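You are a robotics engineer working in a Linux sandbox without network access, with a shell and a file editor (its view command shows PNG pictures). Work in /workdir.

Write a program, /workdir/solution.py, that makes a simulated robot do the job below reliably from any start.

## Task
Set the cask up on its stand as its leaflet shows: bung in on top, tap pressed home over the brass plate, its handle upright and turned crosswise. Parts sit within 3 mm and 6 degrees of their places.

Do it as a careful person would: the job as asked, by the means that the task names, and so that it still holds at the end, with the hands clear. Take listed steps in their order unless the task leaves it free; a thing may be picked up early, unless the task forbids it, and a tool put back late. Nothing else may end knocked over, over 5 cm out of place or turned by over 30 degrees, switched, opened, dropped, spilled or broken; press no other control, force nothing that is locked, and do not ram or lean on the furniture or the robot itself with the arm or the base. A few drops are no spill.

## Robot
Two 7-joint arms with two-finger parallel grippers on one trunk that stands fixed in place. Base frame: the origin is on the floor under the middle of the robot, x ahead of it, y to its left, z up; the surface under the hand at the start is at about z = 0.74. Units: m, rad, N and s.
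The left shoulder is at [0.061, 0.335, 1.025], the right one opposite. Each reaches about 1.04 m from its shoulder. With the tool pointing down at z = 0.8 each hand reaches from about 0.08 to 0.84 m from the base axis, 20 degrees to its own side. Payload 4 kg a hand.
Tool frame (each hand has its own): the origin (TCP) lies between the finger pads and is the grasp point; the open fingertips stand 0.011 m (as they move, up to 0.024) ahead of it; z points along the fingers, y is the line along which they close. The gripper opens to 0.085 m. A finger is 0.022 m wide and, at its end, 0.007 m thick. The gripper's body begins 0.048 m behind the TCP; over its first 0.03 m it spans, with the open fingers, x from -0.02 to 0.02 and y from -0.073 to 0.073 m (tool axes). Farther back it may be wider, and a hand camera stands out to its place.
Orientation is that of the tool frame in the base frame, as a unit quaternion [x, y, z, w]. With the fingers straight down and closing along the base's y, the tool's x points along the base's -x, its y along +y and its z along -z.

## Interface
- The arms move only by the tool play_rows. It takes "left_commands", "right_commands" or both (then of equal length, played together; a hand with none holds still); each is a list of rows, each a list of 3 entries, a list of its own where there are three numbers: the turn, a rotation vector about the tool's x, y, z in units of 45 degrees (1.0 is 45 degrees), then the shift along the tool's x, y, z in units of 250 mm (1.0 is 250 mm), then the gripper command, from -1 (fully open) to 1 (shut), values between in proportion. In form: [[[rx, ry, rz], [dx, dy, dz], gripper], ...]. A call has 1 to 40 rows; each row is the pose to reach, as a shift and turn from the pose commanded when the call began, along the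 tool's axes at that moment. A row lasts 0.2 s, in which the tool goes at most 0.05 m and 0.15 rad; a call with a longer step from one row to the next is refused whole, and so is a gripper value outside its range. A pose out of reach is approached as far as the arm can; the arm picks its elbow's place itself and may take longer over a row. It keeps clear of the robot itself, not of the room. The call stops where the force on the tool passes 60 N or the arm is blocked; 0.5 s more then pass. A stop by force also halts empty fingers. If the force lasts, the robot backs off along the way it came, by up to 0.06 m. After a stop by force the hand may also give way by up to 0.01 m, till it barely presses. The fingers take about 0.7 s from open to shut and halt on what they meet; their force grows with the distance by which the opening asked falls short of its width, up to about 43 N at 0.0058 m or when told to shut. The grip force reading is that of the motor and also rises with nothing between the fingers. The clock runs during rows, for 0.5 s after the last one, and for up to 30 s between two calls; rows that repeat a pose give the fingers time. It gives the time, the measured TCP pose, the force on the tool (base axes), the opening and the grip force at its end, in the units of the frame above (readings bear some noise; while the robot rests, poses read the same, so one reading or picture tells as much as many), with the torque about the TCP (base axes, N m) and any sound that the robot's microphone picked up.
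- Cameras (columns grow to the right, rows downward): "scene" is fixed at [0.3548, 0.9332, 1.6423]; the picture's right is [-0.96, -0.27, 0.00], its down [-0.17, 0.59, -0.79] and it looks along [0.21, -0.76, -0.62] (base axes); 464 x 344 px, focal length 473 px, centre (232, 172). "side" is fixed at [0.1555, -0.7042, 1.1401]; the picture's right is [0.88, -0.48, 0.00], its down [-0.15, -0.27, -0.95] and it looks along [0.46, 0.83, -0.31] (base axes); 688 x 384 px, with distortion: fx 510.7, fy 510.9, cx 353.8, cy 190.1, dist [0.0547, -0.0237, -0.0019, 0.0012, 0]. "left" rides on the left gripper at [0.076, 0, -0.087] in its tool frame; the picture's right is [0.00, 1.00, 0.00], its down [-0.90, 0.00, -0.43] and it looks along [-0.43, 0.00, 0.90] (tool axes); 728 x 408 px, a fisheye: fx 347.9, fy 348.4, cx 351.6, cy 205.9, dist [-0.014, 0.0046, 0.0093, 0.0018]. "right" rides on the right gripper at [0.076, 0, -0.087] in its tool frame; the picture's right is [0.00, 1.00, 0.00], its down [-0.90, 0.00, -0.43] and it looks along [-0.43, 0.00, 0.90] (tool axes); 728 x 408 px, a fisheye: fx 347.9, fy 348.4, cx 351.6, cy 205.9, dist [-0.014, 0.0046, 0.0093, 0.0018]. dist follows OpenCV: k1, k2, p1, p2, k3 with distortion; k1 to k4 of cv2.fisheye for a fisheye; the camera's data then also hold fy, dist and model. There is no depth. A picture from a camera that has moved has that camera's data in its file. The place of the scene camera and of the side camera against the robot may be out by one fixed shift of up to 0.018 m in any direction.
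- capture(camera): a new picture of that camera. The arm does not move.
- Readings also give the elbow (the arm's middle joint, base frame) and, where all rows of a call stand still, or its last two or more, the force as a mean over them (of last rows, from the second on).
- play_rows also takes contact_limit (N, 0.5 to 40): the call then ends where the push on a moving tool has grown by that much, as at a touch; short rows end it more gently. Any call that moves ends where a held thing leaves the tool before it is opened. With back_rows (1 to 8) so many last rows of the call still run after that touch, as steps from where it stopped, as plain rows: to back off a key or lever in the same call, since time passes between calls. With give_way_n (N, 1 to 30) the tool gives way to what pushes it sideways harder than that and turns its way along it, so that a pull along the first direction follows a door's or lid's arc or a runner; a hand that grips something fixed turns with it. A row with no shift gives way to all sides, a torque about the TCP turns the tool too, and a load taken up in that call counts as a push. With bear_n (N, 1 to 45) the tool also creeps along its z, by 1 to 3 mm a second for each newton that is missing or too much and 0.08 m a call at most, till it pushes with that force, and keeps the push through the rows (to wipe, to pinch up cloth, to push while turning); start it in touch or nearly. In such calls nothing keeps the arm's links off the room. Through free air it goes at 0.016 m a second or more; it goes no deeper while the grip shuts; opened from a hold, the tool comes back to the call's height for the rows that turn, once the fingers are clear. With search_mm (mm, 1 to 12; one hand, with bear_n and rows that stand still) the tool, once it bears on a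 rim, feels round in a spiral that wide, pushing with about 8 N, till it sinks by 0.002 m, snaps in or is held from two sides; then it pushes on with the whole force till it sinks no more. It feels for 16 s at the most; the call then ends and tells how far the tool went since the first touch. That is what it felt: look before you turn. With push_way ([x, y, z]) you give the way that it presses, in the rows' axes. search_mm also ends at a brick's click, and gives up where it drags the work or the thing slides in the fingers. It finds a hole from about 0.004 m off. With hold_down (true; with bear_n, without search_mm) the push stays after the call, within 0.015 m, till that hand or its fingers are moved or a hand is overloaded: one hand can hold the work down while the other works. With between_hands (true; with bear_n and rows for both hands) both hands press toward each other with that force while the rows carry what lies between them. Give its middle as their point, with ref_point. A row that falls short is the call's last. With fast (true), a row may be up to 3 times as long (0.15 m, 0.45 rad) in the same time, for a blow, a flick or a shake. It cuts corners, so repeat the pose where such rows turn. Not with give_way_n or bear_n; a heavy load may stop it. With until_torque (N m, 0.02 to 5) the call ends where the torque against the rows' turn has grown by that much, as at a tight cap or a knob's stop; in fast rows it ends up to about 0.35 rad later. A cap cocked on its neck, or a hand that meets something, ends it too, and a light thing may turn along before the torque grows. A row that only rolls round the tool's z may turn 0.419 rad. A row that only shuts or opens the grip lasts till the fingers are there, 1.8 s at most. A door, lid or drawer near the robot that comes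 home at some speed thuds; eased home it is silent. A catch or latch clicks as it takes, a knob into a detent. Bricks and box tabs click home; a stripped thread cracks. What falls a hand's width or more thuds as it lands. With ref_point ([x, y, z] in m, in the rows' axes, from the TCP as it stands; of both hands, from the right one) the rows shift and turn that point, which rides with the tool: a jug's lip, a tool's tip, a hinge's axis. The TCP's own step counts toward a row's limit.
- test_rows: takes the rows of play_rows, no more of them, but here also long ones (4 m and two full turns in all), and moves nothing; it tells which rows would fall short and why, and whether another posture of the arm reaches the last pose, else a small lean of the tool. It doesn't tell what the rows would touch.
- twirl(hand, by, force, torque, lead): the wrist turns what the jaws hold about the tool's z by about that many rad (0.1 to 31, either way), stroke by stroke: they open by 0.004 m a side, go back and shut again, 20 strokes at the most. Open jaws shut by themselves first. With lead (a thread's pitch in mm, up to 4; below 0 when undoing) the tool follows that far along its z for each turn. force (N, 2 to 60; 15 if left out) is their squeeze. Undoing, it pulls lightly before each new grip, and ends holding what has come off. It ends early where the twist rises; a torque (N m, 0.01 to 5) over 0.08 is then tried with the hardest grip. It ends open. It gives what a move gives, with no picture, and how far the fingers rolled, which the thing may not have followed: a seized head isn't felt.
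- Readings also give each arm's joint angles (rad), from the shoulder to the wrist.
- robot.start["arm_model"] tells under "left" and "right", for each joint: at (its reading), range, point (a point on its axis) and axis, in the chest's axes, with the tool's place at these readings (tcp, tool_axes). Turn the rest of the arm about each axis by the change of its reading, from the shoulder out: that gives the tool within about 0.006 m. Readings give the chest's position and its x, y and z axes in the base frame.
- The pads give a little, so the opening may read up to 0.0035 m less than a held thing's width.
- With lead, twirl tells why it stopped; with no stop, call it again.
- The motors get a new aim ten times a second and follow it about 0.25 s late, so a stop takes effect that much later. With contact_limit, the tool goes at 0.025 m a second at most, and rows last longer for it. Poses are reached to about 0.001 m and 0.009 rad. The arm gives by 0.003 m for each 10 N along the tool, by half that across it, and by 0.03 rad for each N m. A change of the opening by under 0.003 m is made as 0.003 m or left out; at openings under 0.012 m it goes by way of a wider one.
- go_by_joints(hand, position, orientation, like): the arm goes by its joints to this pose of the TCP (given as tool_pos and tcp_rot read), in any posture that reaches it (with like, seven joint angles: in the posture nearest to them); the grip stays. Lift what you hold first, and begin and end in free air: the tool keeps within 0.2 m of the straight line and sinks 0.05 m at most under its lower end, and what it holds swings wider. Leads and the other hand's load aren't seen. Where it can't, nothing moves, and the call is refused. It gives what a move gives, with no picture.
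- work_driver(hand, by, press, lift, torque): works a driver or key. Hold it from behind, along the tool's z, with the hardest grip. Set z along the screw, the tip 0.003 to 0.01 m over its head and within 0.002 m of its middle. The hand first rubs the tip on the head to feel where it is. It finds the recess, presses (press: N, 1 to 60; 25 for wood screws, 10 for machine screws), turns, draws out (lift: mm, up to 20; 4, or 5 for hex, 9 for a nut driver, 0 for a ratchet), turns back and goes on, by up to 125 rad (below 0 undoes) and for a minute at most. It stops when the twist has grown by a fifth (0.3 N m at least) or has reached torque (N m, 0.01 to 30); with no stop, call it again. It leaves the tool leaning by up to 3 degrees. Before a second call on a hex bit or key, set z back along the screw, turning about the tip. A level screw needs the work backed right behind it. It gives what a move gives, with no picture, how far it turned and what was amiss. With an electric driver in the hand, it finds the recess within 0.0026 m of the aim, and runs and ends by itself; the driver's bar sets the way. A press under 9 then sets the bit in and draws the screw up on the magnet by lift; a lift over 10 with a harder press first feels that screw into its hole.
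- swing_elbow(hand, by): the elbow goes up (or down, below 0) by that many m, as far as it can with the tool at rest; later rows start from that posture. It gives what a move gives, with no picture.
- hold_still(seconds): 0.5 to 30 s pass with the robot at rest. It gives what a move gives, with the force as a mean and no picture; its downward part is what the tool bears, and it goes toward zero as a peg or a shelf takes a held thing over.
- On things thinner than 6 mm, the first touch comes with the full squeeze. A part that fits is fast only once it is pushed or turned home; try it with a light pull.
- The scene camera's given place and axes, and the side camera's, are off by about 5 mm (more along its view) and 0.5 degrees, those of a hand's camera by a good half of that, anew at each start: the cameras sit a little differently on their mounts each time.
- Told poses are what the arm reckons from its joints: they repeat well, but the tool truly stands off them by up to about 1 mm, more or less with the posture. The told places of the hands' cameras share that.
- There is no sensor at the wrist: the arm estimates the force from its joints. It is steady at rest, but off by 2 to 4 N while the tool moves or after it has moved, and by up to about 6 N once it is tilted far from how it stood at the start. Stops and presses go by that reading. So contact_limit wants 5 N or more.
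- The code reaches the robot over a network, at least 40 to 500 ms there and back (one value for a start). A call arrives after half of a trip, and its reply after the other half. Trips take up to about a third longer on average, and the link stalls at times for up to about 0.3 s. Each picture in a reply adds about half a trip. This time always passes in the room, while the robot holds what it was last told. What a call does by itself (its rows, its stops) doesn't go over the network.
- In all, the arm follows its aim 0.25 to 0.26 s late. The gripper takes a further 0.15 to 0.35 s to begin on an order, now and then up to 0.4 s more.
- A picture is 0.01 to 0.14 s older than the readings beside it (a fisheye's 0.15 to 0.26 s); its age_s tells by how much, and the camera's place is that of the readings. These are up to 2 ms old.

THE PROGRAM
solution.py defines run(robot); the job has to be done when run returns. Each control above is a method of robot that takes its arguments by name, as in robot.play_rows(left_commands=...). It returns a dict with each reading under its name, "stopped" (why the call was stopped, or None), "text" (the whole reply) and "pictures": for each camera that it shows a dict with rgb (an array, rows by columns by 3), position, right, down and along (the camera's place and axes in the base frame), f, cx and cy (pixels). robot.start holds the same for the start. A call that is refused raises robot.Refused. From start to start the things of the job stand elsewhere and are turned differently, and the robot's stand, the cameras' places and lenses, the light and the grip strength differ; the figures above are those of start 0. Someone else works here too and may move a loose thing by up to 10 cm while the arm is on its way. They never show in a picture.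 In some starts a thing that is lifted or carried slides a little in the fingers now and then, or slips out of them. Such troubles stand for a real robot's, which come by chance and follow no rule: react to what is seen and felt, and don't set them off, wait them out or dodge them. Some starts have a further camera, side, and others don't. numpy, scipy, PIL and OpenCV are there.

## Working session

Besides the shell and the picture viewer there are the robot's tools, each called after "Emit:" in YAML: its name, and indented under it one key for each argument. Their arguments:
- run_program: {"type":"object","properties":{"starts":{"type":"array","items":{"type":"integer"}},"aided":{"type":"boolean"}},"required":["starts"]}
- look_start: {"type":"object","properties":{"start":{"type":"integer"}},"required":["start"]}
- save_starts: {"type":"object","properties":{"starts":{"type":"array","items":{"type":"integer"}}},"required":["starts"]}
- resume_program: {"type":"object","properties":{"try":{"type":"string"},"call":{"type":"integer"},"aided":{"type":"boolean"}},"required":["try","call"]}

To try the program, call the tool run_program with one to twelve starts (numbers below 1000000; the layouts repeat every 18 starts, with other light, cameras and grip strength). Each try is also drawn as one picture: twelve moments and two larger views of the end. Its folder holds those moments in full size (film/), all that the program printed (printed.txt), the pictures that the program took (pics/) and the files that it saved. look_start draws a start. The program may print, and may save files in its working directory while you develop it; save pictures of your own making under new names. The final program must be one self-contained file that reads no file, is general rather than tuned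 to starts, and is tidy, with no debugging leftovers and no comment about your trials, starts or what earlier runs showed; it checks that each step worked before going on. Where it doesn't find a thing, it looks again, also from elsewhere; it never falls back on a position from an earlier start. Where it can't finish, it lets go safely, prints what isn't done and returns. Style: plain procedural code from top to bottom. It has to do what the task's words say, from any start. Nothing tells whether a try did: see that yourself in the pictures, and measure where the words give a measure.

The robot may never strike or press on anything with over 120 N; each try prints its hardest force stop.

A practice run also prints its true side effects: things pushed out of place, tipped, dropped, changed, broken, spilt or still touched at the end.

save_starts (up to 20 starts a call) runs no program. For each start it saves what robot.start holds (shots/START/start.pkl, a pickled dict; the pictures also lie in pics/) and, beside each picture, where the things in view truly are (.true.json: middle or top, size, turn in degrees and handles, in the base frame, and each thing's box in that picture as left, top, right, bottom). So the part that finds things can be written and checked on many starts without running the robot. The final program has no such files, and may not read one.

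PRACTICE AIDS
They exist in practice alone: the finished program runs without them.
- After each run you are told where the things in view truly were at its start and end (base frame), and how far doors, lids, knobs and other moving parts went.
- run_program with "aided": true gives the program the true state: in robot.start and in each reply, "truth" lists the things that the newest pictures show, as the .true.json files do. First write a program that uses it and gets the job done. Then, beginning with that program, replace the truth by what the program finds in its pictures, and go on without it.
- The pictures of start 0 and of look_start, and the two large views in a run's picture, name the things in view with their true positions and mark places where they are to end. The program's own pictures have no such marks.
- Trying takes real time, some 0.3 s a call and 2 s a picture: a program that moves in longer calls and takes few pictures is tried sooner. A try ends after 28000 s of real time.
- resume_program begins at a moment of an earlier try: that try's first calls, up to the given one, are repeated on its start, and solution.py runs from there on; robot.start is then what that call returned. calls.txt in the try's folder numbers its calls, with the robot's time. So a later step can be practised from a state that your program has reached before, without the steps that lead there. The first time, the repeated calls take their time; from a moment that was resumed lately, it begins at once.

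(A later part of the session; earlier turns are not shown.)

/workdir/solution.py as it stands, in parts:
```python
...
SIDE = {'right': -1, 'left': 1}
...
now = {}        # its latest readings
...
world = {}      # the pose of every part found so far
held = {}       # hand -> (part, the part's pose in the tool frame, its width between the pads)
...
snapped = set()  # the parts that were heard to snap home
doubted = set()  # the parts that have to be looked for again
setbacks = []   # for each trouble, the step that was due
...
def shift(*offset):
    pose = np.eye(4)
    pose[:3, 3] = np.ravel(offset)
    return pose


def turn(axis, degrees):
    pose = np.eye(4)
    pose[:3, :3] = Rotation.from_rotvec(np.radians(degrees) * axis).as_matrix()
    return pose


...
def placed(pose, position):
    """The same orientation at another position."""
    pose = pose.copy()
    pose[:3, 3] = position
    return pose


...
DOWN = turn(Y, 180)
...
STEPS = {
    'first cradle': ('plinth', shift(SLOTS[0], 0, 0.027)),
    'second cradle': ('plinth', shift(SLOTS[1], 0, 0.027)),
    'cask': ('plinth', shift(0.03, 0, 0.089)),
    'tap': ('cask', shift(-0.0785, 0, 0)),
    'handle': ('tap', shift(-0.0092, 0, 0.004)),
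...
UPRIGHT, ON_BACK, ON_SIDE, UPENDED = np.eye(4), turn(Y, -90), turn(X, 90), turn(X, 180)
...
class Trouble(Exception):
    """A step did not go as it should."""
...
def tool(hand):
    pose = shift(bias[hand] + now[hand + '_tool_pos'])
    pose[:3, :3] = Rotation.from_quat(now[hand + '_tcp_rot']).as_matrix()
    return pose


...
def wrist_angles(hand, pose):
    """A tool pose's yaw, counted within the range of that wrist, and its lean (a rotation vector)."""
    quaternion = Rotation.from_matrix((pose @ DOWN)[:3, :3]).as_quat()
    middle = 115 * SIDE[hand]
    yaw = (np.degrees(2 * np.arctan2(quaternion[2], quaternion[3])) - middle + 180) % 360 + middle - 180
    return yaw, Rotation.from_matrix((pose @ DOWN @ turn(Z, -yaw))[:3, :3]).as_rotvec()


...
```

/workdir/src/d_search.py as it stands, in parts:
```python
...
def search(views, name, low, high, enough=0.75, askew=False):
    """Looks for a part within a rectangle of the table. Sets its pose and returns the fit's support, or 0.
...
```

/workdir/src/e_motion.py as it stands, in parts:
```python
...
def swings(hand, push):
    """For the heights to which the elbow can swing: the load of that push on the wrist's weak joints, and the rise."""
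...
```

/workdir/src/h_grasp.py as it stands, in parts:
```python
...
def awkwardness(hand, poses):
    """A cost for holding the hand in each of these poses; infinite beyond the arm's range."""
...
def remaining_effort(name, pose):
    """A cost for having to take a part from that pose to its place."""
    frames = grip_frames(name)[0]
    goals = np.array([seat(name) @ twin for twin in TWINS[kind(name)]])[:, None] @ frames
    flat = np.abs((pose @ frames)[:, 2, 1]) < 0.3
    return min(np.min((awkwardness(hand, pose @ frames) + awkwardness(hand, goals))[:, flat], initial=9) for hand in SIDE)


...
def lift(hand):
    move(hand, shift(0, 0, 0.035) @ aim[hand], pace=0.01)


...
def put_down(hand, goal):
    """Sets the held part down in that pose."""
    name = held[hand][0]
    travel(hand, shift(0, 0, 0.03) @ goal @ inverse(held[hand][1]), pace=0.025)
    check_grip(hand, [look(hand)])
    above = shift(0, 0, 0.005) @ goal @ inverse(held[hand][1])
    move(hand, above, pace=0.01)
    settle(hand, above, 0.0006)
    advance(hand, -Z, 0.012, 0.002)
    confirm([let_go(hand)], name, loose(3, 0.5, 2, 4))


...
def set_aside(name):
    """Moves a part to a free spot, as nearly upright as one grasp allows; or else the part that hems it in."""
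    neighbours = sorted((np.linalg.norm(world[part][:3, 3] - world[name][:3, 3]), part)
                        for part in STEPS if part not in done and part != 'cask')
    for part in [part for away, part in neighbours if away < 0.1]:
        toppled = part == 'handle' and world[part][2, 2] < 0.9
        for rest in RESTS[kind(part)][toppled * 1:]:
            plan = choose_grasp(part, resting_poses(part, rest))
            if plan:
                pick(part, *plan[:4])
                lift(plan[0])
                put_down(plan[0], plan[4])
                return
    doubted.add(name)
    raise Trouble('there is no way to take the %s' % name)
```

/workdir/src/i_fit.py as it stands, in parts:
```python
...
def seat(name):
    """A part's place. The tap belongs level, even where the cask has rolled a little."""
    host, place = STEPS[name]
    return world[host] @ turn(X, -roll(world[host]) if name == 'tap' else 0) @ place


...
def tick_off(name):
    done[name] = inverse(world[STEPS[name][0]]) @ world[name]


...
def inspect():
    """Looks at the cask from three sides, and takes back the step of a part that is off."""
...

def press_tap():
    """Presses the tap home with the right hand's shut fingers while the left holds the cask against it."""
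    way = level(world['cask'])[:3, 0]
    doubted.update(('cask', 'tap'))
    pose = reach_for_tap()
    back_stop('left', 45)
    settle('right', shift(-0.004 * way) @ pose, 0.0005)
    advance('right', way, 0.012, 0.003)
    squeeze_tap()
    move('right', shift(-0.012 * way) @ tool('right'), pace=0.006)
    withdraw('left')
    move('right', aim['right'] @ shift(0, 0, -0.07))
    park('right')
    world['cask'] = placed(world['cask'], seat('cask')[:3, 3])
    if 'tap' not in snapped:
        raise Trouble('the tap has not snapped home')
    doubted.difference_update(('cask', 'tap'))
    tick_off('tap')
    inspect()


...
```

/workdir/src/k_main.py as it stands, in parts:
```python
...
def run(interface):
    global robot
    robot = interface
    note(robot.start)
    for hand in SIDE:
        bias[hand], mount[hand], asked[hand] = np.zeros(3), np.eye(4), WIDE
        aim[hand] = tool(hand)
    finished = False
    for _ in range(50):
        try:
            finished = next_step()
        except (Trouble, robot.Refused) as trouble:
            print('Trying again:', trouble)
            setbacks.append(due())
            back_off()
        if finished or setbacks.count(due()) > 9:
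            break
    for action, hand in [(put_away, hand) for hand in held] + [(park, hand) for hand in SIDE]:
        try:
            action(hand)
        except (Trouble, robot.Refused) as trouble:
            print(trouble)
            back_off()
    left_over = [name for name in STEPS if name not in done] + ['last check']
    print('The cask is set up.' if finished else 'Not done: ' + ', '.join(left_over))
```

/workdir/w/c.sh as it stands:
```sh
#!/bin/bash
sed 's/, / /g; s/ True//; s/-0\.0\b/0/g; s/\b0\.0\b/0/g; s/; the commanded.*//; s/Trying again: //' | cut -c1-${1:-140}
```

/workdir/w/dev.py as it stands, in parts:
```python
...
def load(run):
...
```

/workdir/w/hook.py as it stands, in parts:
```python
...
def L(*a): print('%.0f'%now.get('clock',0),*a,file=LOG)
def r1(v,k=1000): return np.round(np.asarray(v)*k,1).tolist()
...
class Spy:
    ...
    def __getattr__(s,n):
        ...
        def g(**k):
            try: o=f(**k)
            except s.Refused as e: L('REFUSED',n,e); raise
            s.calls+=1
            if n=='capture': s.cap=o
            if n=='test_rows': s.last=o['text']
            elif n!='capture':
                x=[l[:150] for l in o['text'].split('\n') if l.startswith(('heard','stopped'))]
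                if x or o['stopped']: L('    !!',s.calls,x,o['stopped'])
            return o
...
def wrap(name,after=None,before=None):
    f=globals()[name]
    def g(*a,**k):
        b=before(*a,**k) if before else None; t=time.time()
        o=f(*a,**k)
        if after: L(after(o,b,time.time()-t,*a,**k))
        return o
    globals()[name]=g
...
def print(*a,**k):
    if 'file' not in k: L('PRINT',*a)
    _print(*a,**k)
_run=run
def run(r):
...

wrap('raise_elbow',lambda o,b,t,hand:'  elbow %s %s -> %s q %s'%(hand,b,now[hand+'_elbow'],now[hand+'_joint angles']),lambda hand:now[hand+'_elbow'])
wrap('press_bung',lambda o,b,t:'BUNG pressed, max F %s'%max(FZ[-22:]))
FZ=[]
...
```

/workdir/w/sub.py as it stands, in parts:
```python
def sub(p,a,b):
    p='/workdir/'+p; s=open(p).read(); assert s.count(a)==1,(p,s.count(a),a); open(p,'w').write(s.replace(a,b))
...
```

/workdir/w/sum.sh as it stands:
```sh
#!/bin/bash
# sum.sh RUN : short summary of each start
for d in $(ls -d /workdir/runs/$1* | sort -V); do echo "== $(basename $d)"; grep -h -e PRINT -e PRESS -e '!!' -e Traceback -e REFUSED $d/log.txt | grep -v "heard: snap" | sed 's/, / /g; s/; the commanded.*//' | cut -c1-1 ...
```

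```bash
cd /workdir; cat > /tmp/ed2.py <<'EOF'
exec(open('/workdir/w/sub.py').read())
sub('src/h_grasp.py',"[toppled * 1:]","[int(toppled):]")
sub('src/i_fit.py',"""    if 'tap' not in snapped:
        raise Trouble('the tap has not snapped home')
    doubted.difference_update(('cask', 'tap'))
    tick_off('tap')
    inspect()
""","""    if 'tap' not in snapped and setbacks.count('tap') < 6:
        raise Trouble('the tap has not snapped home')
    doubted.difference_update(('cask', 'tap'))
""")
sub('src/k_main.py',"""        press_tap()
""","""        if 'tap' not in snapped:
            press_tap()
        tick_off('tap')
        inspect()
""")
sub('src/i_fit.py',"""    name = held[hand][0]
    lift(hand)
""","""    name = held[hand][0]
    snapped.discard(name)
    lift(hand)
""")
sub('src/k_main.py',"""    left_over = [name for name in STEPS if name not in done] + ['last check']
    print('The cask is set up.' if finished else 'Not done: ' + ', '.join(left_over))""","""    left_over = [name for name in STEPS if name not in done] + ['last check'] * (not finished)
    if 'tap' in done and 'tap' not in snapped:
        left_over.append('pressing the tap till it snaps')
    print('Not done: ' + ', '.join(left_over) if left_over else 'The cask is set up.')""")
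s=open('/workdir/w/hook.py').read()
a=s.index("wrap('raise_elbow'"); b=s.index("wrap('press_bung'")
s=s[:a]+"wrap('brace',lambda o,b,t,hand,push:'  brace %s %s -> %s q %s'%(hand,b,now[hand+'_elbow'],now[hand+'_joint angles']),lambda hand,push:now[hand+'_elbow'])\n"+s[b:]
s=s.replace("    if 'file' not in k: L('PRINT',*a)\n","    if 'file' not in k: L('PRINT',*a)\n    if a and a[0]=='Trying again:': L('   at',*['%s %s q%s'%(h[0],r1(tool(h)[:3,3]),np.round(now[h+'_joint angles'],1).tolist()) for h in SIDE])\n")
s=s.replace("if l.startswith(('heard','stopped'))]","if l.startswith(('heard','stopped')) or 'out of reach' in l]\n                if n=='go_by_joints': L('  joints',k['hand'],np.round(now[k['hand']+'_joint angles'],1).tolist())")
s=s.replace("if x or o['stopped']: L('    !!',s.calls,x,o['stopped'])","if x or o['stopped']: L('    !!',s.calls,x or o['stopped'])")
open('/workdir/w/hook.py','w').write(s)
EOF
python3 /tmp/ed2.py; w/mk.sh w/hook.py; python3 -m pyflakes solution.py 2>&1 | head; cat > /tmp/t1.py <<'EOF'
exec(open('/workdir/w/dev.py').read())
class R: start=pickle.load(open('/workdir/shots/7/start.pkl','rb'))
robot=R
world.update(plinth=shift(0.459,0.05,0.759)); world['cask']=seat('cask'); world['tap']=seat('tap')
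import time; t=time.time()
print([round(remaining_effort('handle',shift(0.42,-0.2,0.756)@turn(Z,y)@ON_BACK),1) for y in range(0,360,30)])
print([round(remaining_effort('bung',shift(0.42,-0.2,0.756)@turn(Z,y)@ON_BACK),1) for y in range(0,360,30)],time.time()-t)
print([round(remaining_effort('first cradle',shift(0.42,-0.2,0.756)@turn(Z,y)@ON_SIDE),1) for y in range(0,360,30)],time.time()-t)
for hand,q,push in(('left',[0.003, 0.986, -0.417, 0.949, -0.291, 1.255, 3.037],45),('left',[0.061, 1.133, -0.356, 0.604, -0.309, 1.44, 3.018],45),('right',[-0.031, 0.623, -0.599, 1.812, -0.41, 0.567, 3.042],-45)):
    now[hand+'_joint angles']=q; o=list(swings(hand,push*X)); print(len(o),o[0],min(o,key=lambda s:s[0]+abs(s[1])),time.time()-t)
P=turn(Z,-100)@turn(X,30)@DOWN; print(wrist_angles('right',P),awkwardness('right',placed(P,(0.5,-0.1,0.8))))
EOF
python3 /tmp/t1.py
```

```text
python3.13: No module named pyflakes
[np.float64(4.9), np.float64(5.4), np.float64(4.9), np.float64(4.9), np.float64(4.9), np.float64(4.9), np.float64(5.0), np.float64(5.0), np.float64(4.5), np.float64(4.5), np.float64(4.5), np.float64(4.5)]
[np.float64(4.5), np.float64(4.6), np.float64(4.5), np.float64(4.5), np.float64(4.5), np.float64(4.5), np.float64(4.8), np.float64(5.0), np.float64(4.5), np.float64(4.5), np.float64(4.5), np.float64(4.5)] 0.08784770965576172
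[np.float64(7.9), np.float64(5.9), np.float64(5.1), np.float64(4.6), np.float64(4.8), np.float64(4.5), np.float64(4.5), np.float64(4.5), np.float64(4.5), np.float64(4.9), np.float64(6.7), np.float64(7.9)] 0.10164952278137207
128 (np.float64(15.637814360673726), np.float64(0.0)) (np.float64(9.918795092174284), np.float64(-0.15764561056677973)) 0.13502740859985352
137 (np.float64(15.373460643152786), np.float64(0.0)) (np.float64(11.129724570504523), np.float64(-0.1384692077863748)) 0.16902685165405273
125 (np.float64(15.829040963247127), np.float64(0.0)) (7.5, np.float64(-0.10209163657930526)) 0.20009708404541016
(np.float64(-100.0), array([-0.0909, -0.5156, -0.    ])) 0.9999999999999996
```

Emit:
run_program:
  starts: [5,6,9,11,13,14]
  aided: true

```text
start 5: the program ran to its end; ended at 567 s after 414 calls; force stops 0; side effects: none; picture: runs/035_start5/film.png
truly, at the start (base frame, m): cask cradle middle [0.489, -0.15, 0.781], turned -90.0 degrees; cask cradle middle [0.564, -0.15, 0.781], turned -90.0 degrees; small oak cask middle [0.459, 0.27, 0.803], turned -90.0 degrees; tap handle middle [0.607, -0.23, 0.756], turned -87.0 degrees; wooden bung middle [0.341, -0.278, 0.765], turned -14.0 degrees; wooden cask tap middle [0.37, -0.11, 0.761], turned -90.0 degrees; cask plinth middle [0.459, 0.05, 0.759], turned -90.0 degrees; cask work board middle [0.459, 0.05, 0.756], turned -90.0 degrees; cask leaflet middle [0.828, 0.113, 0.873], turned -85.0 degrees
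truly, at the end (base frame, m): cask cradle middle [0.448, 0.052, 0.786], turned -90.0 degrees; cask cradle middle [0.528, 0.051, 0.786], turned -90.0 degrees; small oak cask middle [0.487, 0.051, 0.848], turned -90.0 degrees; tap handle middle [0.4, 0.052, 0.852], turned 90.0 degrees; wooden bung middle [0.487, 0.052, 0.902], turned 31.0 degrees; wooden cask tap middle [0.409, 0.052, 0.848], turned -90.0 degrees
The cask is set up.
567 s robot, 569 s real, done 6 setbacks []

start 6: the program ran to its end; ended at 727 s after 503 calls; force stops 0; side effects: none; picture: runs/035_start6/film.png
truly, at the start (base frame, m): cask cradle middle [0.589, -0.2, 0.781], turned -90.0 degrees; cask cradle middle [0.664, -0.2, 0.781], turned -90.0 degrees; small oak cask middle [0.559, 0.22, 0.803], turned -90.0 degrees; tap handle middle [0.453, -0.258, 0.775], turned -153.0 degrees; wooden bung middle [0.417, -0.205, 0.765], turned -74.0 degrees; wooden cask tap middle [0.47, -0.16, 0.761], turned -90.0 degrees; cask plinth middle [0.559, 0.0, 0.759], turned -90.0 degrees; cask work board middle [0.559, 0.0, 0.756], turned -90.0 degrees
truly, at the end (base frame, m): cask cradle middle [0.549, 0.002, 0.786], turned -90.0 degrees; cask cradle middle [0.629, 0.002, 0.786], turned -90.0 degrees; small oak cask middle [0.589, 0.002, 0.848], turned -90.0 degrees; tap handle middle [0.502, 0.002, 0.852], turned -90.0 degrees; wooden bung middle [0.59, 0.002, 0.902], turned -28.0 degrees; wooden cask tap middle [0.511, 0.002, 0.848], turned -90.0 degrees; chocolate carton middle [0.484, 0.745, 0.75], turned -90.0 degrees
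Trying again: the tap is not where it was
Trying again: the cask does not sit right
The cask is set up.
727 s robot, 673 s real, done 6 setbacks ['tap', 'cask']

start 9: the program ran to its end; ended at 909 s after 686 calls; force stops 0; side effects: none; picture: runs/035_start9/film.png
truly, at the start (base frame, m): cask cradle middle [0.489, -0.25, 0.781], turned -90.0 degrees; cask cradle middle [0.564, -0.25, 0.781], turned -90.0 degrees; small oak cask middle [0.459, 0.17, 0.803], turned -90.0 degrees; tap handle middle [0.314, -0.067, 0.775], turned -109.0 degrees; wooden bung middle [0.605, -0.224, 0.765], turned -53.0 degrees; wooden cask tap middle [0.37, -0.21, 0.761], turned -90.0 degrees; cask plinth middle [0.459, -0.05, 0.759], turned -90.0 degrees; cask work board middle [0.459, -0.05, 0.756], turned -90.0 degrees; cask leaflet middle [0.827, 0.062, 0.873], turned -94.0 degrees
truly, at the end (base frame, m): cask cradle middle [0.449, -0.048, 0.786], turned -90.0 degrees; cask cradle middle [0.529, -0.049, 0.786], turned -90.0 degrees; small oak cask middle [0.489, -0.049, 0.848], turned -90.0 degrees; tap handle middle [0.402, -0.049, 0.852], turned -90.0 degrees; wooden bung middle [0.49, -0.049, 0.902], turned 32.0 degrees; wooden cask tap middle [0.411, -0.048, 0.848], turned -90.0 degrees; sealed tea tin middle [0.504, 0.695, 0.751], turned -90.0 degrees; cask plinth middle [0.459, -0.049, 0.759], turned -90.0 degrees; chocolate carton middle [0.384, 0.695, 0.75], turned -90.0 degrees; cask work board middle [0.459, -0.05, 0.756], turned -90.0 degrees
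Trying again: the cask does not sit right
Trying again: the bung is not where it was
Trying again: the cask does not sit right
The cask is set up.
909 s robot, 811 s real, done 6 setbacks ['cask', 'bung', 'cask']

start 11: the program ran to its end; ended at 647 s after 479 calls; force stops 0; side effects: none; picture: runs/035_start11/film.png
truly, at the start (base frame, m): cask cradle middle [0.439, -0.2, 0.781], turned -90.0 degrees; cask cradle middle [0.514, -0.2, 0.781], turned -90.0 degrees; small oak cask middle [0.409, 0.22, 0.803], turned -90.0 degrees; tap handle middle [0.456, -0.345, 0.775], turned 94.0 degrees; wooden bung middle [0.553, -0.231, 0.765], turned 73.0 degrees; wooden cask tap middle [0.32, -0.16, 0.761], turned -90.0 degrees; cask plinth middle [0.409, 0.0, 0.759], turned -90.0 degrees; cask leaflet middle [0.718, -0.095, 0.873], turned -84.0 degrees; cask work board middle [0.409, 0.0, 0.756], turned -90.0 degrees
truly, at the end (base frame, m): cask cradle middle [0.399, 0.002, 0.786], turned -90.0 degrees; cask cradle middle [0.479, 0.001, 0.786], turned -90.0 degrees; small oak cask middle [0.438, 0.001, 0.848], turned -90.0 degrees; tap handle middle [0.351, 0.002, 0.852], turned -90.0 degrees; wooden bung middle [0.438, 0.005, 0.901], turned 117.0 degrees; wooden cask tap middle [0.36, 0.002, 0.848], turned -90.0 degrees; cask leaflet middle [0.718, -0.095, 0.873], turned -84.0 degrees; sealed tea tin middle [0.454, 0.745, 0.751], turned -90.0 degrees; cask plinth middle [0.409, 0.001, 0.759], turned -90.0 degrees
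Trying again: the cask does not sit right
The cask is set up.
647 s robot, 595 s real, done 6 setbacks ['cask']

start 13: the program ran to its end; ended at 832 s after 676 calls; force stops 0; side effects: none; picture: runs/035_start13/film.png
truly, at the start (base frame, m): cask cradle middle [0.589, -0.15, 0.781], turned -90.0 degrees; cask cradle middle [0.664, -0.15, 0.781], turned -90.0 degrees; small oak cask middle [0.559, 0.27, 0.803], turned -90.0 degrees; tap handle middle [0.629, -0.234, 0.775], turned -56.0 degrees; wooden bung middle [0.664, -0.056, 0.765], turned 64.0 degrees; wooden cask tap middle [0.47, -0.11, 0.761], turned -90.0 degrees; cask plinth middle [0.559, 0.05, 0.759], turned -90.0 degrees; cask work board middle [0.559, 0.05, 0.756], turned -90.0 degrees
truly, at the end (base frame, m): cask cradle middle [0.548, 0.051, 0.786], turned -90.0 degrees; cask cradle middle [0.628, 0.051, 0.786], turned -90.0 degrees; small oak cask middle [0.586, 0.051, 0.848], turned -90.0 degrees; tap handle middle [0.499, 0.052, 0.852], turned 89.0 degrees; wooden bung middle [0.54, -0.278, 0.765], turned -42.0 degrees; wooden cask tap middle [0.508, 0.052, 0.848], turned -90.0 degrees
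Trying again: the right hand cannot get where it is needed
Trying again: the right hand cannot get where it is needed
Trying again: the right hand cannot get where it is needed
Trying again: the right hand cannot get where it is needed
Trying again: the right hand cannot get where it is needed
Trying again: the right hand cannot get where it is needed
Trying again: the right hand cannot get where it is needed
Trying again: the right hand cannot get where it is needed
Trying again: the right hand cannot get where it is needed
Trying again: the right hand cannot get where it is needed
Not done: bung, last check
832 s robot, 732 s real, done 5 setbacks ['bung', 'bung', 'bung', 'bung', 'bung', 'bung', 'bung', 'bung', 'bung', 'bung']

start 14: the program ran to its end; ended at 836 s after 598 calls; force stops 0; side effects: none; picture: runs/035_start14/film.png
truly, at the start (base frame, m): cask cradle middle [0.589, -0.05, 0.781], turned -90.0 degrees; cask cradle middle [0.664, -0.05, 0.781], turned -90.0 degrees; small oak cask middle [0.559, 0.37, 0.803], turned -90.0 degrees; tap handle middle [0.415, 0.026, 0.775], turned 164.0 degrees; wooden bung middle [0.444, -0.203, 0.765], turned 86.0 degrees; wooden cask tap middle [0.47, -0.01, 0.761], turned -90.0 degrees; cask plinth middle [0.559, 0.15, 0.759], turned -90.0 degrees; cask work board middle [0.559, 0.15, 0.756], turned -90.0 degrees; cask leaflet middle [0.892, 0.224, 0.873], turned -87.0 degrees
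truly, at the end (base frame, m): cask cradle middle [0.549, 0.151, 0.786], turned -90.0 degrees; cask cradle middle [0.629, 0.151, 0.786], turned -90.0 degrees; small oak cask middle [0.588, 0.151, 0.848], turned -90.0 degrees; tap handle middle [0.501, 0.151, 0.852], turned -90.0 degrees; wooden bung middle [0.588, 0.151, 0.902], turned 175.0 degrees; wooden cask tap middle [0.51, 0.152, 0.848], turned -90.0 degrees; cask plinth middle [0.559, 0.151, 0.759], turned -90.0 degrees; cask work board middle [0.559, 0.15, 0.756], turned -90.0 degrees
Trying again: the cask is not where it was
Trying again: the tap has slid too far in the fingers
Trying again: the right hand cannot get where it is needed
Trying again: the right hand cannot get where it is needed
Trying again: the right hand cannot get where it is needed
The cask is set up.
836 s robot, 734 s real, done 6 setbacks ['cask', 'tap', 'bung', 'bung', 'bung']
```

```bash
cd /workdir; w/sum.sh 035 | w/c.sh 150 | uniq -f1 | grep -v "s robot"
```

```text
== 035_start5
364 PRESS snap forces [(-30 31) (-33 33) (-6 5) (-6 5) (-3 2)] cap ([218 124] [40 45])
567 PRINT The cask is set up.
562 SEATED bung B [458 52] y-90 | cask[29 -1 848] y-90 t90 tap[-49 0 848] y-90 t90 hand[-58 0 852] y90 t3 bung[29 0 902] y31 t0
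== 035_start6
285 PRINT the tap is not where it was
447 PRESS snap forces [(-38 38) (-38 35) (-5 5) (-6 5) (-2 1)] cap ([82 50] [41 40])
488 PRINT the cask does not sit right
727 PRINT The cask is set up.
722 SEATED bung B [559 2] y-90 | cask[30 0 848] y-90 t90 tap[-48 0 848] y-90 t90 hand[-57 0 852] y-90 t1 bung[31 0 902] y-28 t0
== 035_start9
386 PRESS snap forces [(-32 35) (-34 37) (-6 4) (-5 4) (-2 0)] cap ([91 64] [42 45])
423 PRINT the cask does not sit right
547 PRINT the bung is not where it was
830 PRINT the cask does not sit right
909 PRINT The cask is set up.
905 SEATED bung B [459 -49] y-90 | cask[30 0 848] y-90 t90 tap[-48 1 848] y-90 t90 hand[-57 0 852] y-90 t5 bung[31 0 902] y32 t0
== 035_start11
251 PRINT the cask does not sit right
433 PRESS snap forces [(-33 38) (-34 32) (-4 2) (-2 2) (0 0)] cap ([191 61] [45 46])
446     !! 345 ['right hand out of reach approached as far as the arm can: row 19 (row 19: joint 6 7 at its end (1 is at the shoulder); short by 0.007
647 PRINT The cask is set up.
642 SEATED bung B [409 1] y-90 | cask[29 0 848] y-90 t90 tap[-49 1 848] y-90 t90 hand[-58 1 852] y-90 t2 bung[29 4 901] y117 t3
== 035_start13
368 PRESS snap forces [(-34 37) (-4 8) (-3 7) (-5 6) (-2 3)] cap ([67 43] [41 41])
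504 PRINT the right hand cannot get where it is needed
832 PRINT Not done: bung last check
474 SEATED handle B [558 51] y-90 | cask[28 0 848] y-90 t90 tap[-50 1 848] y-90 t90 hand[-59 1 852] y89 t2
== 035_start14
233 PRINT the cask is not where it was
358 PRINT the tap has slid too far in the fingers
508 PRESS snap forces [(-30 31) (-34 34) (-4 5) (-5 4) (-2 0)] cap ([113 53] [48 37])
631 PRINT the right hand cannot get where it is needed
836 PRINT The cask is set up.
831 SEATED bung B [559 151] y-90 | cask[29 0 848] y-90 t90 tap[-49 1 848] y-90 t90 hand[-58 0 852] y-90 t4 bung[29 0 902] y175 t0
```

```bash
cd /workdir; grep -n -m1 -B14 "cannot get where" runs/035_start13/log.txt | w/c.sh 230 | cut -d- -f2-; grep -m1 -B8 "cannot get where" runs/035_start14/log.txt | w/c.sh 230
```

```text
462   advance right gone 34.2 of 34.5 lag [-0.2 -0.5 -0.5] F [0.9 -1.4 1.2] moved [1.0 1.2 -34.2]
474   refit plinth v[54 55] 0.97 d [0.3 -0.1 0.2] [0 0 -0.1] err [0.7 0.6 0.4] tilt 0
474   refit cask v[54 55] 0.94 d [-0.2 -0.1 0.4] [-0.1 0.2 0] err [0.4 0.7 0.4] tilt 90
474   refit tap v[54 55] 0.78 d [0.3 0.2 0.1] [1.0 0 0.1] err [0.7 -0.2 -0.6] tilt 90
474   refit handle v[54 55] 0.76 d [0.2 0.5 0.1] [0 -0.2 0] err [0.6 0.2 -0.6] tilt 2
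474 SEATED handle B [558 51] y-90 | cask[28 0 848] y-90 t90 tap[-50 1 848] y-90 t90 hand[-59 1 852] y89 t2
474 MISFIT handle 0.5 mm 0.2 deg [0.2 0.5 0.1]
478   reach right
478 plan bung 3s right open 48 hold [0 0 27.2] pick yaw -240 [0 0] goal yaw -15 [-0.9 0]
478   reach right
488   refit bung v[56] 0.93 d [0.3 -0.5 0] [0 0 0] err [0.8 0.6 -0.1] tilt 0
492   refit bung v[56 57] 0.91 d [0 -0.1 0.2] [0 0.1 0] err [0.8 0.5 0.1] tilt 0
497   reach right right hand would fall short: row 28 29 30 31 32 33 34 35 36 (row 28: joint 4 at its end (1 is at the shoulder); short by 0.002 m and 0.105 rad; no clear posture reaches the last pose from here
504   reach right right hand would fall short: row 13 14 15 16 (row 13: joint 4 6 at its end (1 is at the shoulder); short by 0.01 m and 0.017 rad; no clear posture reaches the last pose from here; it does with the
174:504 PRINT the right hand cannot get where it is needed
604 MISFIT handle 0.1 mm 0.3 deg [0 -0.1 0.1]
608   reach right
608 plan bung 2s right open 48 hold [3.6 0 26.9] pick yaw -180 [0 10.0] goal yaw -1 [-0.3 -10.1]
608   reach right
616   refit bung v[67] 1.00 d [-0.7 0.7 -0.2] [0 0.1 0] err [1.2 0.4 -0.2] tilt 0
619   refit bung v[67 68] 1.00 d [-0.4 0 -0.7] [0 0 0] err [0.8 0.4 -0.9] tilt 0
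626   reach right right hand would fall short: row 32 33 34 35 36 (row 32: joint 4 at its end (1 is at the shoulder); short by 0.015 m and 0.105 rad; no clear posture reaches the last pose from here; it does with t
631   reach right right hand would fall short: row 15 16 17 18 (row 15: joint 4 at its end (1 is at the shoulder); short by 0.038 m and 0.087 rad; no clear posture reaches the last pose from here; it does with the t
631 PRINT the right hand cannot get where it is needed
```

```bash
cd /workdir; for s in 11; do grep -e "refit cask" -e MISFIT -e "refit bung" -e BUNG -e SEATED -e advance -e "refit tap" runs/035_start$s/log.txt | awk '$1>420' | w/c.sh 150; done
```

```text
477   refit cask v[59 60 61] 0.96 d [-0.5 0.5 -0.3] [-1.4 0 0.2] err [-0.5 1.2 0.3] tilt 90
477   refit tap v[59 60 61] 0.90 d [0.2 -0.1 -0.5] [3.6 -0.1 -0.2] err [0.2 0.6 -0.4] tilt 90
477 SEATED tap B [409 1] y-90 | cask[30 0 848] y-90 t90 tap[-49 1 848] y-90 t90
477 MISFIT tap 0.5 mm 3.6 deg [0 -0.1 -0.5]
477 MISFIT cask 0.5 mm 2.2 deg [0.3 0 -0.3]
488   refit bung v[62] 0.98 d [0.6 0 0] [0 0 0] err [0.5 0.7 0.1] tilt 0
505   refit tap v[64] 0.94 d [0.3 -0.1 0.1] [0.1 0 0] err [0.3 0.4 -0.3] tilt 90
514   refit tap v[64 65] 0.91 d [0 0 0.1] [-0.1 0 0.2] err [0.3 0.4 -0.2] tilt 90
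515   refit tap v[66] 0.91 d [-0.3 -1.0 -0.8] [0 0 0] err [0 -0.6 -1.0] tilt 90
529   advance right gone 34.6 of 34.5 lag [0.2 -0.1 0] F [-0.6 -0.4 -0.5] moved [-0.1 1.8 -34.6]
542   refit cask v[67 68] 0.95 d [-0.9 -0.4 0.2] [-0.1 0 0] err [-0.4 0.8 0.5] tilt 90
542   refit tap v[67 68] 0.86 d [-1.2 -0.1 0.1] [-0.7 1.2 0.1] err [-0.9 0.3 -0.1] tilt 90
542 SEATED handle B [409 1] y-90 | cask[29 0 848] y-90 t90 tap[-49 1 848] y-90 t90 hand[-58 1 852] y-90 t3
542 MISFIT handle 0.5 mm 1.2 deg [0.4 0.2 0]
552   refit bung v[69] 0.79 d [0 0.5 -0.1] [0 0 0] err [-0.1 1.2 0] tilt 0
555   refit bung v[69 70] 0.84 d [0.1 0.1 -0.1] [0 -0.1 0] err [0 1.3 -0.1] tilt 0
566   refit cask v[71] 0.99 d [0.1 0.1 -0.5] [0.1 -0.1 0] err [-0.3 0.9 0] tilt 90
574   refit cask v[71 72] 0.97 d [0 0 0.3] [-0.1 -0.1 0] err [-0.3 0.8 0.3] tilt 90
576   refit cask v[73] 0.97 d [-0.4 0.3 -0.1] [0 0 0] err [-0.7 1.2 0.1] tilt 90
587   advance right gone 18.1 of 20.0 lag [0.4 -0.8 -1.5] F [-0.6 -1.5 2.8] moved [0.1 -0.6 -18.1]
601   refit cask v[74 75] 0.98 d [0.3 0.1 -0.3] [0 -0.1 0.1] err [0 0.9 -0.1] tilt 90
601   refit bung v[74 75] 0.72 d [0.1 0.4 -1.3] [0 -0.1 0] err [0.8 0.6 -1.4] tilt 3
601 SEATED bung B [409 1] y-90 | cask[29 0 848] y-90 t90 tap[-49 1 848] y-90 t90 hand[-58 1 852] y-90 t3 bung[28 3 902] y117 t3
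622 BUNG pressed max F 34.3
642   refit cask v[76 77 78] 0.94 d [0.4 0.4 0.2] [0 0.1 0.3] err [0.3 1.3 0.2] tilt 90
642   refit tap v[76 77 78] 0.85 d [0.1 -0.2 -0.2] [0.7 -0.1 0.1] err [0 0.2 -0.3] tilt 90
642 SEATED tap B [409 1] y-90 | cask[29 0 848] y-90 t90 tap[-49 1 848] y-90 t90 hand[-58 1 852] y-90 t2 bung[29 4 901] y117 t3
642 SEATED handle B [409 1] y-90 | cask[29 0 848] y-90 t90 tap[-49 1 848] y-90 t90 hand[-58 1 852] y-90 t2 bung[29 4 901] y117 t3
642   refit bung v[76 77 78] 0.77 d [0 1.2 -1.5] [-0.2 -0.3 0] err [0.2 0.7 -0.4] tilt 3
642 SEATED bung B [409 1] y-90 | cask[29 0 848] y-90 t90 tap[-49 1 848] y-90 t90 hand[-58 1 852] y-90 t2 bung[29 4 901] y117 t3
642 MISFIT tap 0.3 mm 0.7 deg [0 -0.2 -0.2]
642 MISFIT handle 0.2 mm 0.4 deg [0.2 0.2 0]
642 MISFIT bung 1.3 mm 0.3 deg [0 1.3 0]
642 MISFIT cask 0.6 mm 2.1 deg [0.3 0 -0.5]
```

```bash
cd /workdir; for s in 6 9; do grep -B9 "cask does not sit" runs/035_start$s/log.txt | grep -v -e reach -e plinth | w/c.sh 150; done; grep -B4 "cask does not sit" runs/035_start11/log.txt | w/c.sh 150
```

```text
488   refit cask v[50 51 52] 0.97 d [-2.2 1.1 0.4] [-1.2 0 0.8] err [-1.1 0.3 0] tilt 90
488   refit tap v[50 51 52] 0.94 d [0.6 -0.3 -0.5] [0 -0.2 -0.1] err [-1.0 0.6 -0.3] tilt 90
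488 SEATED tap B [558 2] y-90 | cask[29 0 848] y-90 t90 tap[-49 -1 848] y-90 t90
488 MISFIT tap 0.6 mm 0.2 deg [0 -0.3 -0.5]
488 MISFIT cask 2.0 mm 0.7 deg [-1.9 0.6 0.4]
488 PRINT the cask does not sit right
423   refit cask v[46 47 48] 0.94 d [-0.5 1.0 0.1] [-0.9 0 -0.1] err [-0.2 -1.1 0.3] tilt 90
423   refit tap v[46 47 48] 0.94 d [0.5 -0.1 -0.5] [2.0 -0.4 0] err [0.9 -1.8 -0.3] tilt 90
423 SEATED tap B [458 -49] y-90 | cask[31 0 848] y-90 t90 tap[-48 1 848] y-90 t90
423 MISFIT tap 0.5 mm 2.1 deg [0 -0.1 -0.5]
423 MISFIT cask 0.1 mm 2.9 deg [0.1 0.1 0]
423 PRINT the cask does not sit right
--
830 SEATED tap B [459 -49] y-90 | cask[30 0 848] y-90 t90 tap[-48 1 848] y-90 t90 hand[-57 0 852] y-90 t2 bung[31 4 902] y32 t4
830   refit handle v[97 98 99] 0.96 d [0.4 -0.6 -0.6] [0.2 -0.1 -0.7] err [0 -1.3 -0.7] tilt 2
830 SEATED handle B [459 -49] y-90 | cask[30 0 848] y-90 t90 tap[-48 1 848] y-90 t90 hand[-57 0 852] y-90 t2 bung[31 4 902] y32 t4
830   refit bung v[97 98 99] 0.79 d [0.9 -0.2 -1.4] [0.1 -0.1 0] err [0.2 -2.0 -1.4] tilt 4
830 SEATED bung B [459 -49] y-90 | cask[30 0 848] y-90 t90 tap[-48 1 848] y-90 t90 hand[-57 0 852] y-90 t2 bung[31 4 902] y32 t4
830 MISFIT tap 0.2 mm 0.7 deg [0 -0.1 -0.2]
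830 MISFIT handle 0.7 mm 0.7 deg [0.4 -0.6 0]
830 MISFIT bung 0.9 mm 0.2 deg [0.9 -0.1 0]
830 MISFIT cask 0.5 mm 3.3 deg [0.5 0 -0.1]
830 PRINT the cask does not sit right
247     two r p [438.2 -82.1 839.7] lag [0.4 -0.1 -0.2] F [-0.1 1.9 -0.2] l p [441.3 85.7 843.5] lag [-0.8 -0.3 -0.3] F [-2.2 -1.1 -0.4]
251   refit cask v[36 37] 0.94 d [0.3 -0.3 -0.9] [0.9 0.3 0.1] err [-0.1 0.1 -0.3] tilt 90
251   refit plinth v[36 37] 0.78 d [0.4 0.3 0] [0 0 0] err [-0.1 1.6 0.5] tilt 0
251 MISFIT cask 1.3 mm 1.1 deg [0.5 -0.8 -0.9]
251 PRINT the cask does not sit right
```

```bash
cd /workdir; python3 - <<'EOF'
import pickle
d=pickle.load(open('runs/035_start11/v077.pkl','rb'))
for t in d['truth']:
    if any(k in t['name'] for k in('oak','handle','cask tap','bung')): print({k:v for k,v in t.items() if k!='box'})
EOF
for s in 5 6 9 11 13 14; do echo "== $s"; grep -e "refit cask" -e PRESS -e BUNG -e "^[0-9]* plan" -e "MISFIT cask" runs/035_start$s/log.txt | python3 -c "
import sys,re
o=[]
for l in sys.stdin:
    if 'refit' in l:
        m=re.search(r'\] \[([-0-9.]+),',l); o.append(m.group(1))
    elif 'MISFIT' in l: o.append('<'+l.split()[5]+'>')
    else: o.append(' '.join(l.split()[1:3]))
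print(' '.join(o))"; done
```

```text
{'name': 'small oak cask', 'centre': [0.438, 0.001, 0.848], 'size': [0.106, 0.106, 0.15], 'yaw': -90.0, 'tilt': 90, 'foot_top_z': [0.792, 0.904]}
{'name': 'tap handle', 'centre': [0.351, 0.002, 0.852], 'size': [0.036, 0.013, 0.05], 'yaw': -90.0, 'tilt': 2, 'foot_top_z': [0.826, 0.877]}
{'name': 'wooden bung', 'centre': [0.438, 0.005, 0.901], 'size': [0.032, 0.032, 0.03], 'yaw': 117.0, 'tilt': 3, 'foot_top_z': [0.885, 0.918]}
{'name': 'wooden cask tap', 'centre': [0.36, 0.002, 0.848], 'size': [0.022, 0.022, 0.058], 'yaw': -90.0, 'tilt': 90, 'foot_top_z': [0.836, 0.859]}
== 5
0.0 plan first plan second <0.7> <0.7> -1.2 0.0 0.6 0.0 1.4 -0.1 <0.4> -0.8 <0.5> plan tap 0.0 -0.0 0.0 -0.0 PRESS snap -0.0 <0.8> plan handle 0.1 plan bung 0.1 -0.2 -0.0 -0.0 BUNG pressed, -0.0 <0.6>
== 6
0.1 plan first plan second <0.2> <0.2> -0.5 -0.0 -1.0 0.5 -0.9 -0.5 <0.9> 1.4 <0.7> plan tap plan tap 0.0 -0.0 -0.0 -0.0 PRESS snap -1.2 <0.7> <0.7> <0.7> -0.1 -0.0 -1.3 0.5 0.4 -0.8 <1.1> 1.0 <0.2> plan handle 0.1 plan bung 0.2 -0.2 -0.0 0.0 BUNG pressed, -0.0 <0.2>
== 9
0.1 plan first plan second <0.3> <0.3> 0.3 -0.0 1.6 -0.1 0.1 0.3 <0.5> -2.4 <2.0> plan tap -0.0 0.0 -0.0 0.0 PRESS snap -0.9 <2.9> <2.9> <2.9> 0.7 -0.0 1.5 0.4 -0.6 0.7 <0.9> -2.0 <1.1> plan handle -1.2 plan bung plan bung plan bung plan bung plan bung plan bung plan bung plan bung plan bung plan bung plan bung plan bung plan bung -0.7 -0.2 -0.0 0.0 BUNG pressed, 0.0 <3.3> <3.3> <3.3> 0.0 -0.0 -0.0 0.0 -0.0 0.0 <0.2> 0.0 <0.3> -0.0 <0.4>
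== 11
0.0 plan first plan second <0.4> <0.4> -0.1 0.0 -1.1 0.3 -0.4 0.0 <0.3> 0.9 <1.1> <1.1> <1.1> 0.2 0.0 0.5 0.3 0.1 0.1 <0.5> -1.0 <0.8> plan tap 0.0 -0.0 -0.0 -0.0 PRESS snap -1.4 <2.2> plan handle -0.1 plan bung 0.1 -0.1 -0.0 -0.0 BUNG pressed, 0.0 <2.1>
== 13
0.1 plan first plan second <0.5> <0.5> 0.0 0.0 0.8 0.6 -1.1 0.5 <0.9> -0.4 <0.4> plan tap 0.0 0.0 -0.0 -0.0 PRESS snap -0.9 <0.9> plan handle -0.1 plan bung plan bung plan bung plan bung plan bung plan bung plan bung plan bung plan bung plan bung
== 14
0.1 plan first plan second <0.3> <0.3> 0.0 0.0 -0.8 <2.9> <2.9> 0.0 0.0 -0.4 0.1 1.0 1.0 <1.0> -1.7 <0.7> plan tap -0.0 0.0 -0.0 plan tap 0.0 0.0 -0.0 0.0 PRESS snap 0.5 <0.8> plan handle -0.0 plan bung plan bung plan bung plan bung -0.1 0.0 -0.0 -0.0 BUNG pressed, -0.0 <0.5>
```

```bash
cd /workdir; for s in 5 6 9 11 13 14; do echo "== $s"; grep -e "refit tap" -e "refit handle" -e PRESS -e "plan [th]" -e "grip v" -e "SEATED handle" runs/035_start$s/log.txt | python3 -c "
import sys,re
o=[];on=0
for l in sys.stdin:
    if 'plan tap' in l: on=1
    if not on: continue
    if 'refit' in l or 'grip' in l:
        m=re.search(r'\] \[([-0-9.]+), ([-0-9.]+)',l); k=l.split()[2][0] if 'refit' in l else 'g'; o.append(k+':'+m.group(1)+('/'+m.group(2) if k=='h' else ''))
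    elif 'SEATED' in l: o.append('<'+re.search(r'hand.*? (t\d+)',l).group(1)+'>')
    else: o.append(' '.join(l.split()[1:3]))
print(' '.join(o))"; done
```

```text
== 5
plan tap t:0.1 t:-0.0 g:-0.0 g:0.0 t:-0.1 PRESS snap t:1.0 plan handle h:0.2/-0.2 h:0.1/-0.1 t:0.0 g:-0.0 t:0.4 t:-0.0 g:-0.1 t:0.4 h:0.1/0.0 <t90> g:0.0 g:-0.0 t:1.5 h:-0.0/-0.3 <t90>
== 6
plan tap t:0.0 t:0.0 plan tap t:-0.0 h:0.1/-0.0 t:-0.0 g:-0.0 g:0.1 t:0.5 PRESS snap t:-0.0 plan handle h:0.0/0.4 h:0.0/0.0 t:0.0 g:-0.0 t:0.2 t:-0.0 g:-0.0 t:0.5 h:-0.3/0.1 <t90> g:0.0 g:0.0 t:1.6 h:-0.3/0.0 <t90>
== 9
plan tap t:0.2 h:-0.0/-0.0 t:0.0 g:-0.1 g:0.0 t:-1.2 PRESS snap t:2.0 h:0.0/0.0 h:0.0/0.0 plan handle h:-0.2/0.1 h:0.1/-0.1 t:0.0 g:0.0 t:-0.1 t:-0.0 g:0.1 t:-0.5 h:-0.1/-0.0 <t90> g:-0.0 g:-0.0 g:0.0 g:0.0 g:-0.0 g:-0.0 t:0.5 h:0.2/-0.1 <t90> t:5.0 h:0.2/0.1 <t90>
== 11
plan tap t:0.2 t:-0.1 g:0.0 g:0.0 t:1.1 PRESS snap t:3.6 plan handle h:-0.1/0.5 h:-0.3/-0.0 t:0.1 g:0.0 t:-0.1 t:-0.0 g:0.2 t:-0.7 h:-0.1/0.1 <t90> g:0.0 g:0.0 t:0.7 h:0.1/-0.3 <t90>
== 13
plan tap t:0.0 t:0.0 g:-0.0 g:0.1 t:1.1 PRESS snap t:0.4 plan handle h:-0.1/0.4 h:-0.0/0.0 t:0.0 g:0.0 t:0.7 t:0.0 g:-0.0 t:1.0 h:-0.0/-0.2 <t90> g:0.0 g:0.0 g:0.0 g:0.0 g:0.0 g:0.0 g:0.0 g:0.0 g:0.0 g:0.0
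== 14
plan tap t:-0.1 h:-0.0/-0.1 t:0.0 g:0.1 g:0.0 g:-0.2 t:0.1 plan tap t:0.1 t:0.1 g:0.0 g:0.1 t:0.1 PRESS snap t:3.7 plan handle h:0.3/0.1 h:0.0/-0.1 t:0.0 g:0.0 t:0.3 t:-0.0 g:0.2 t:0.2 h:-0.1/0.2 <t90> g:-0.0 g:0.0 g:0.0 g:0.0 g:0.0 t:3.5 h:0.1/-0.0 <t90>
```

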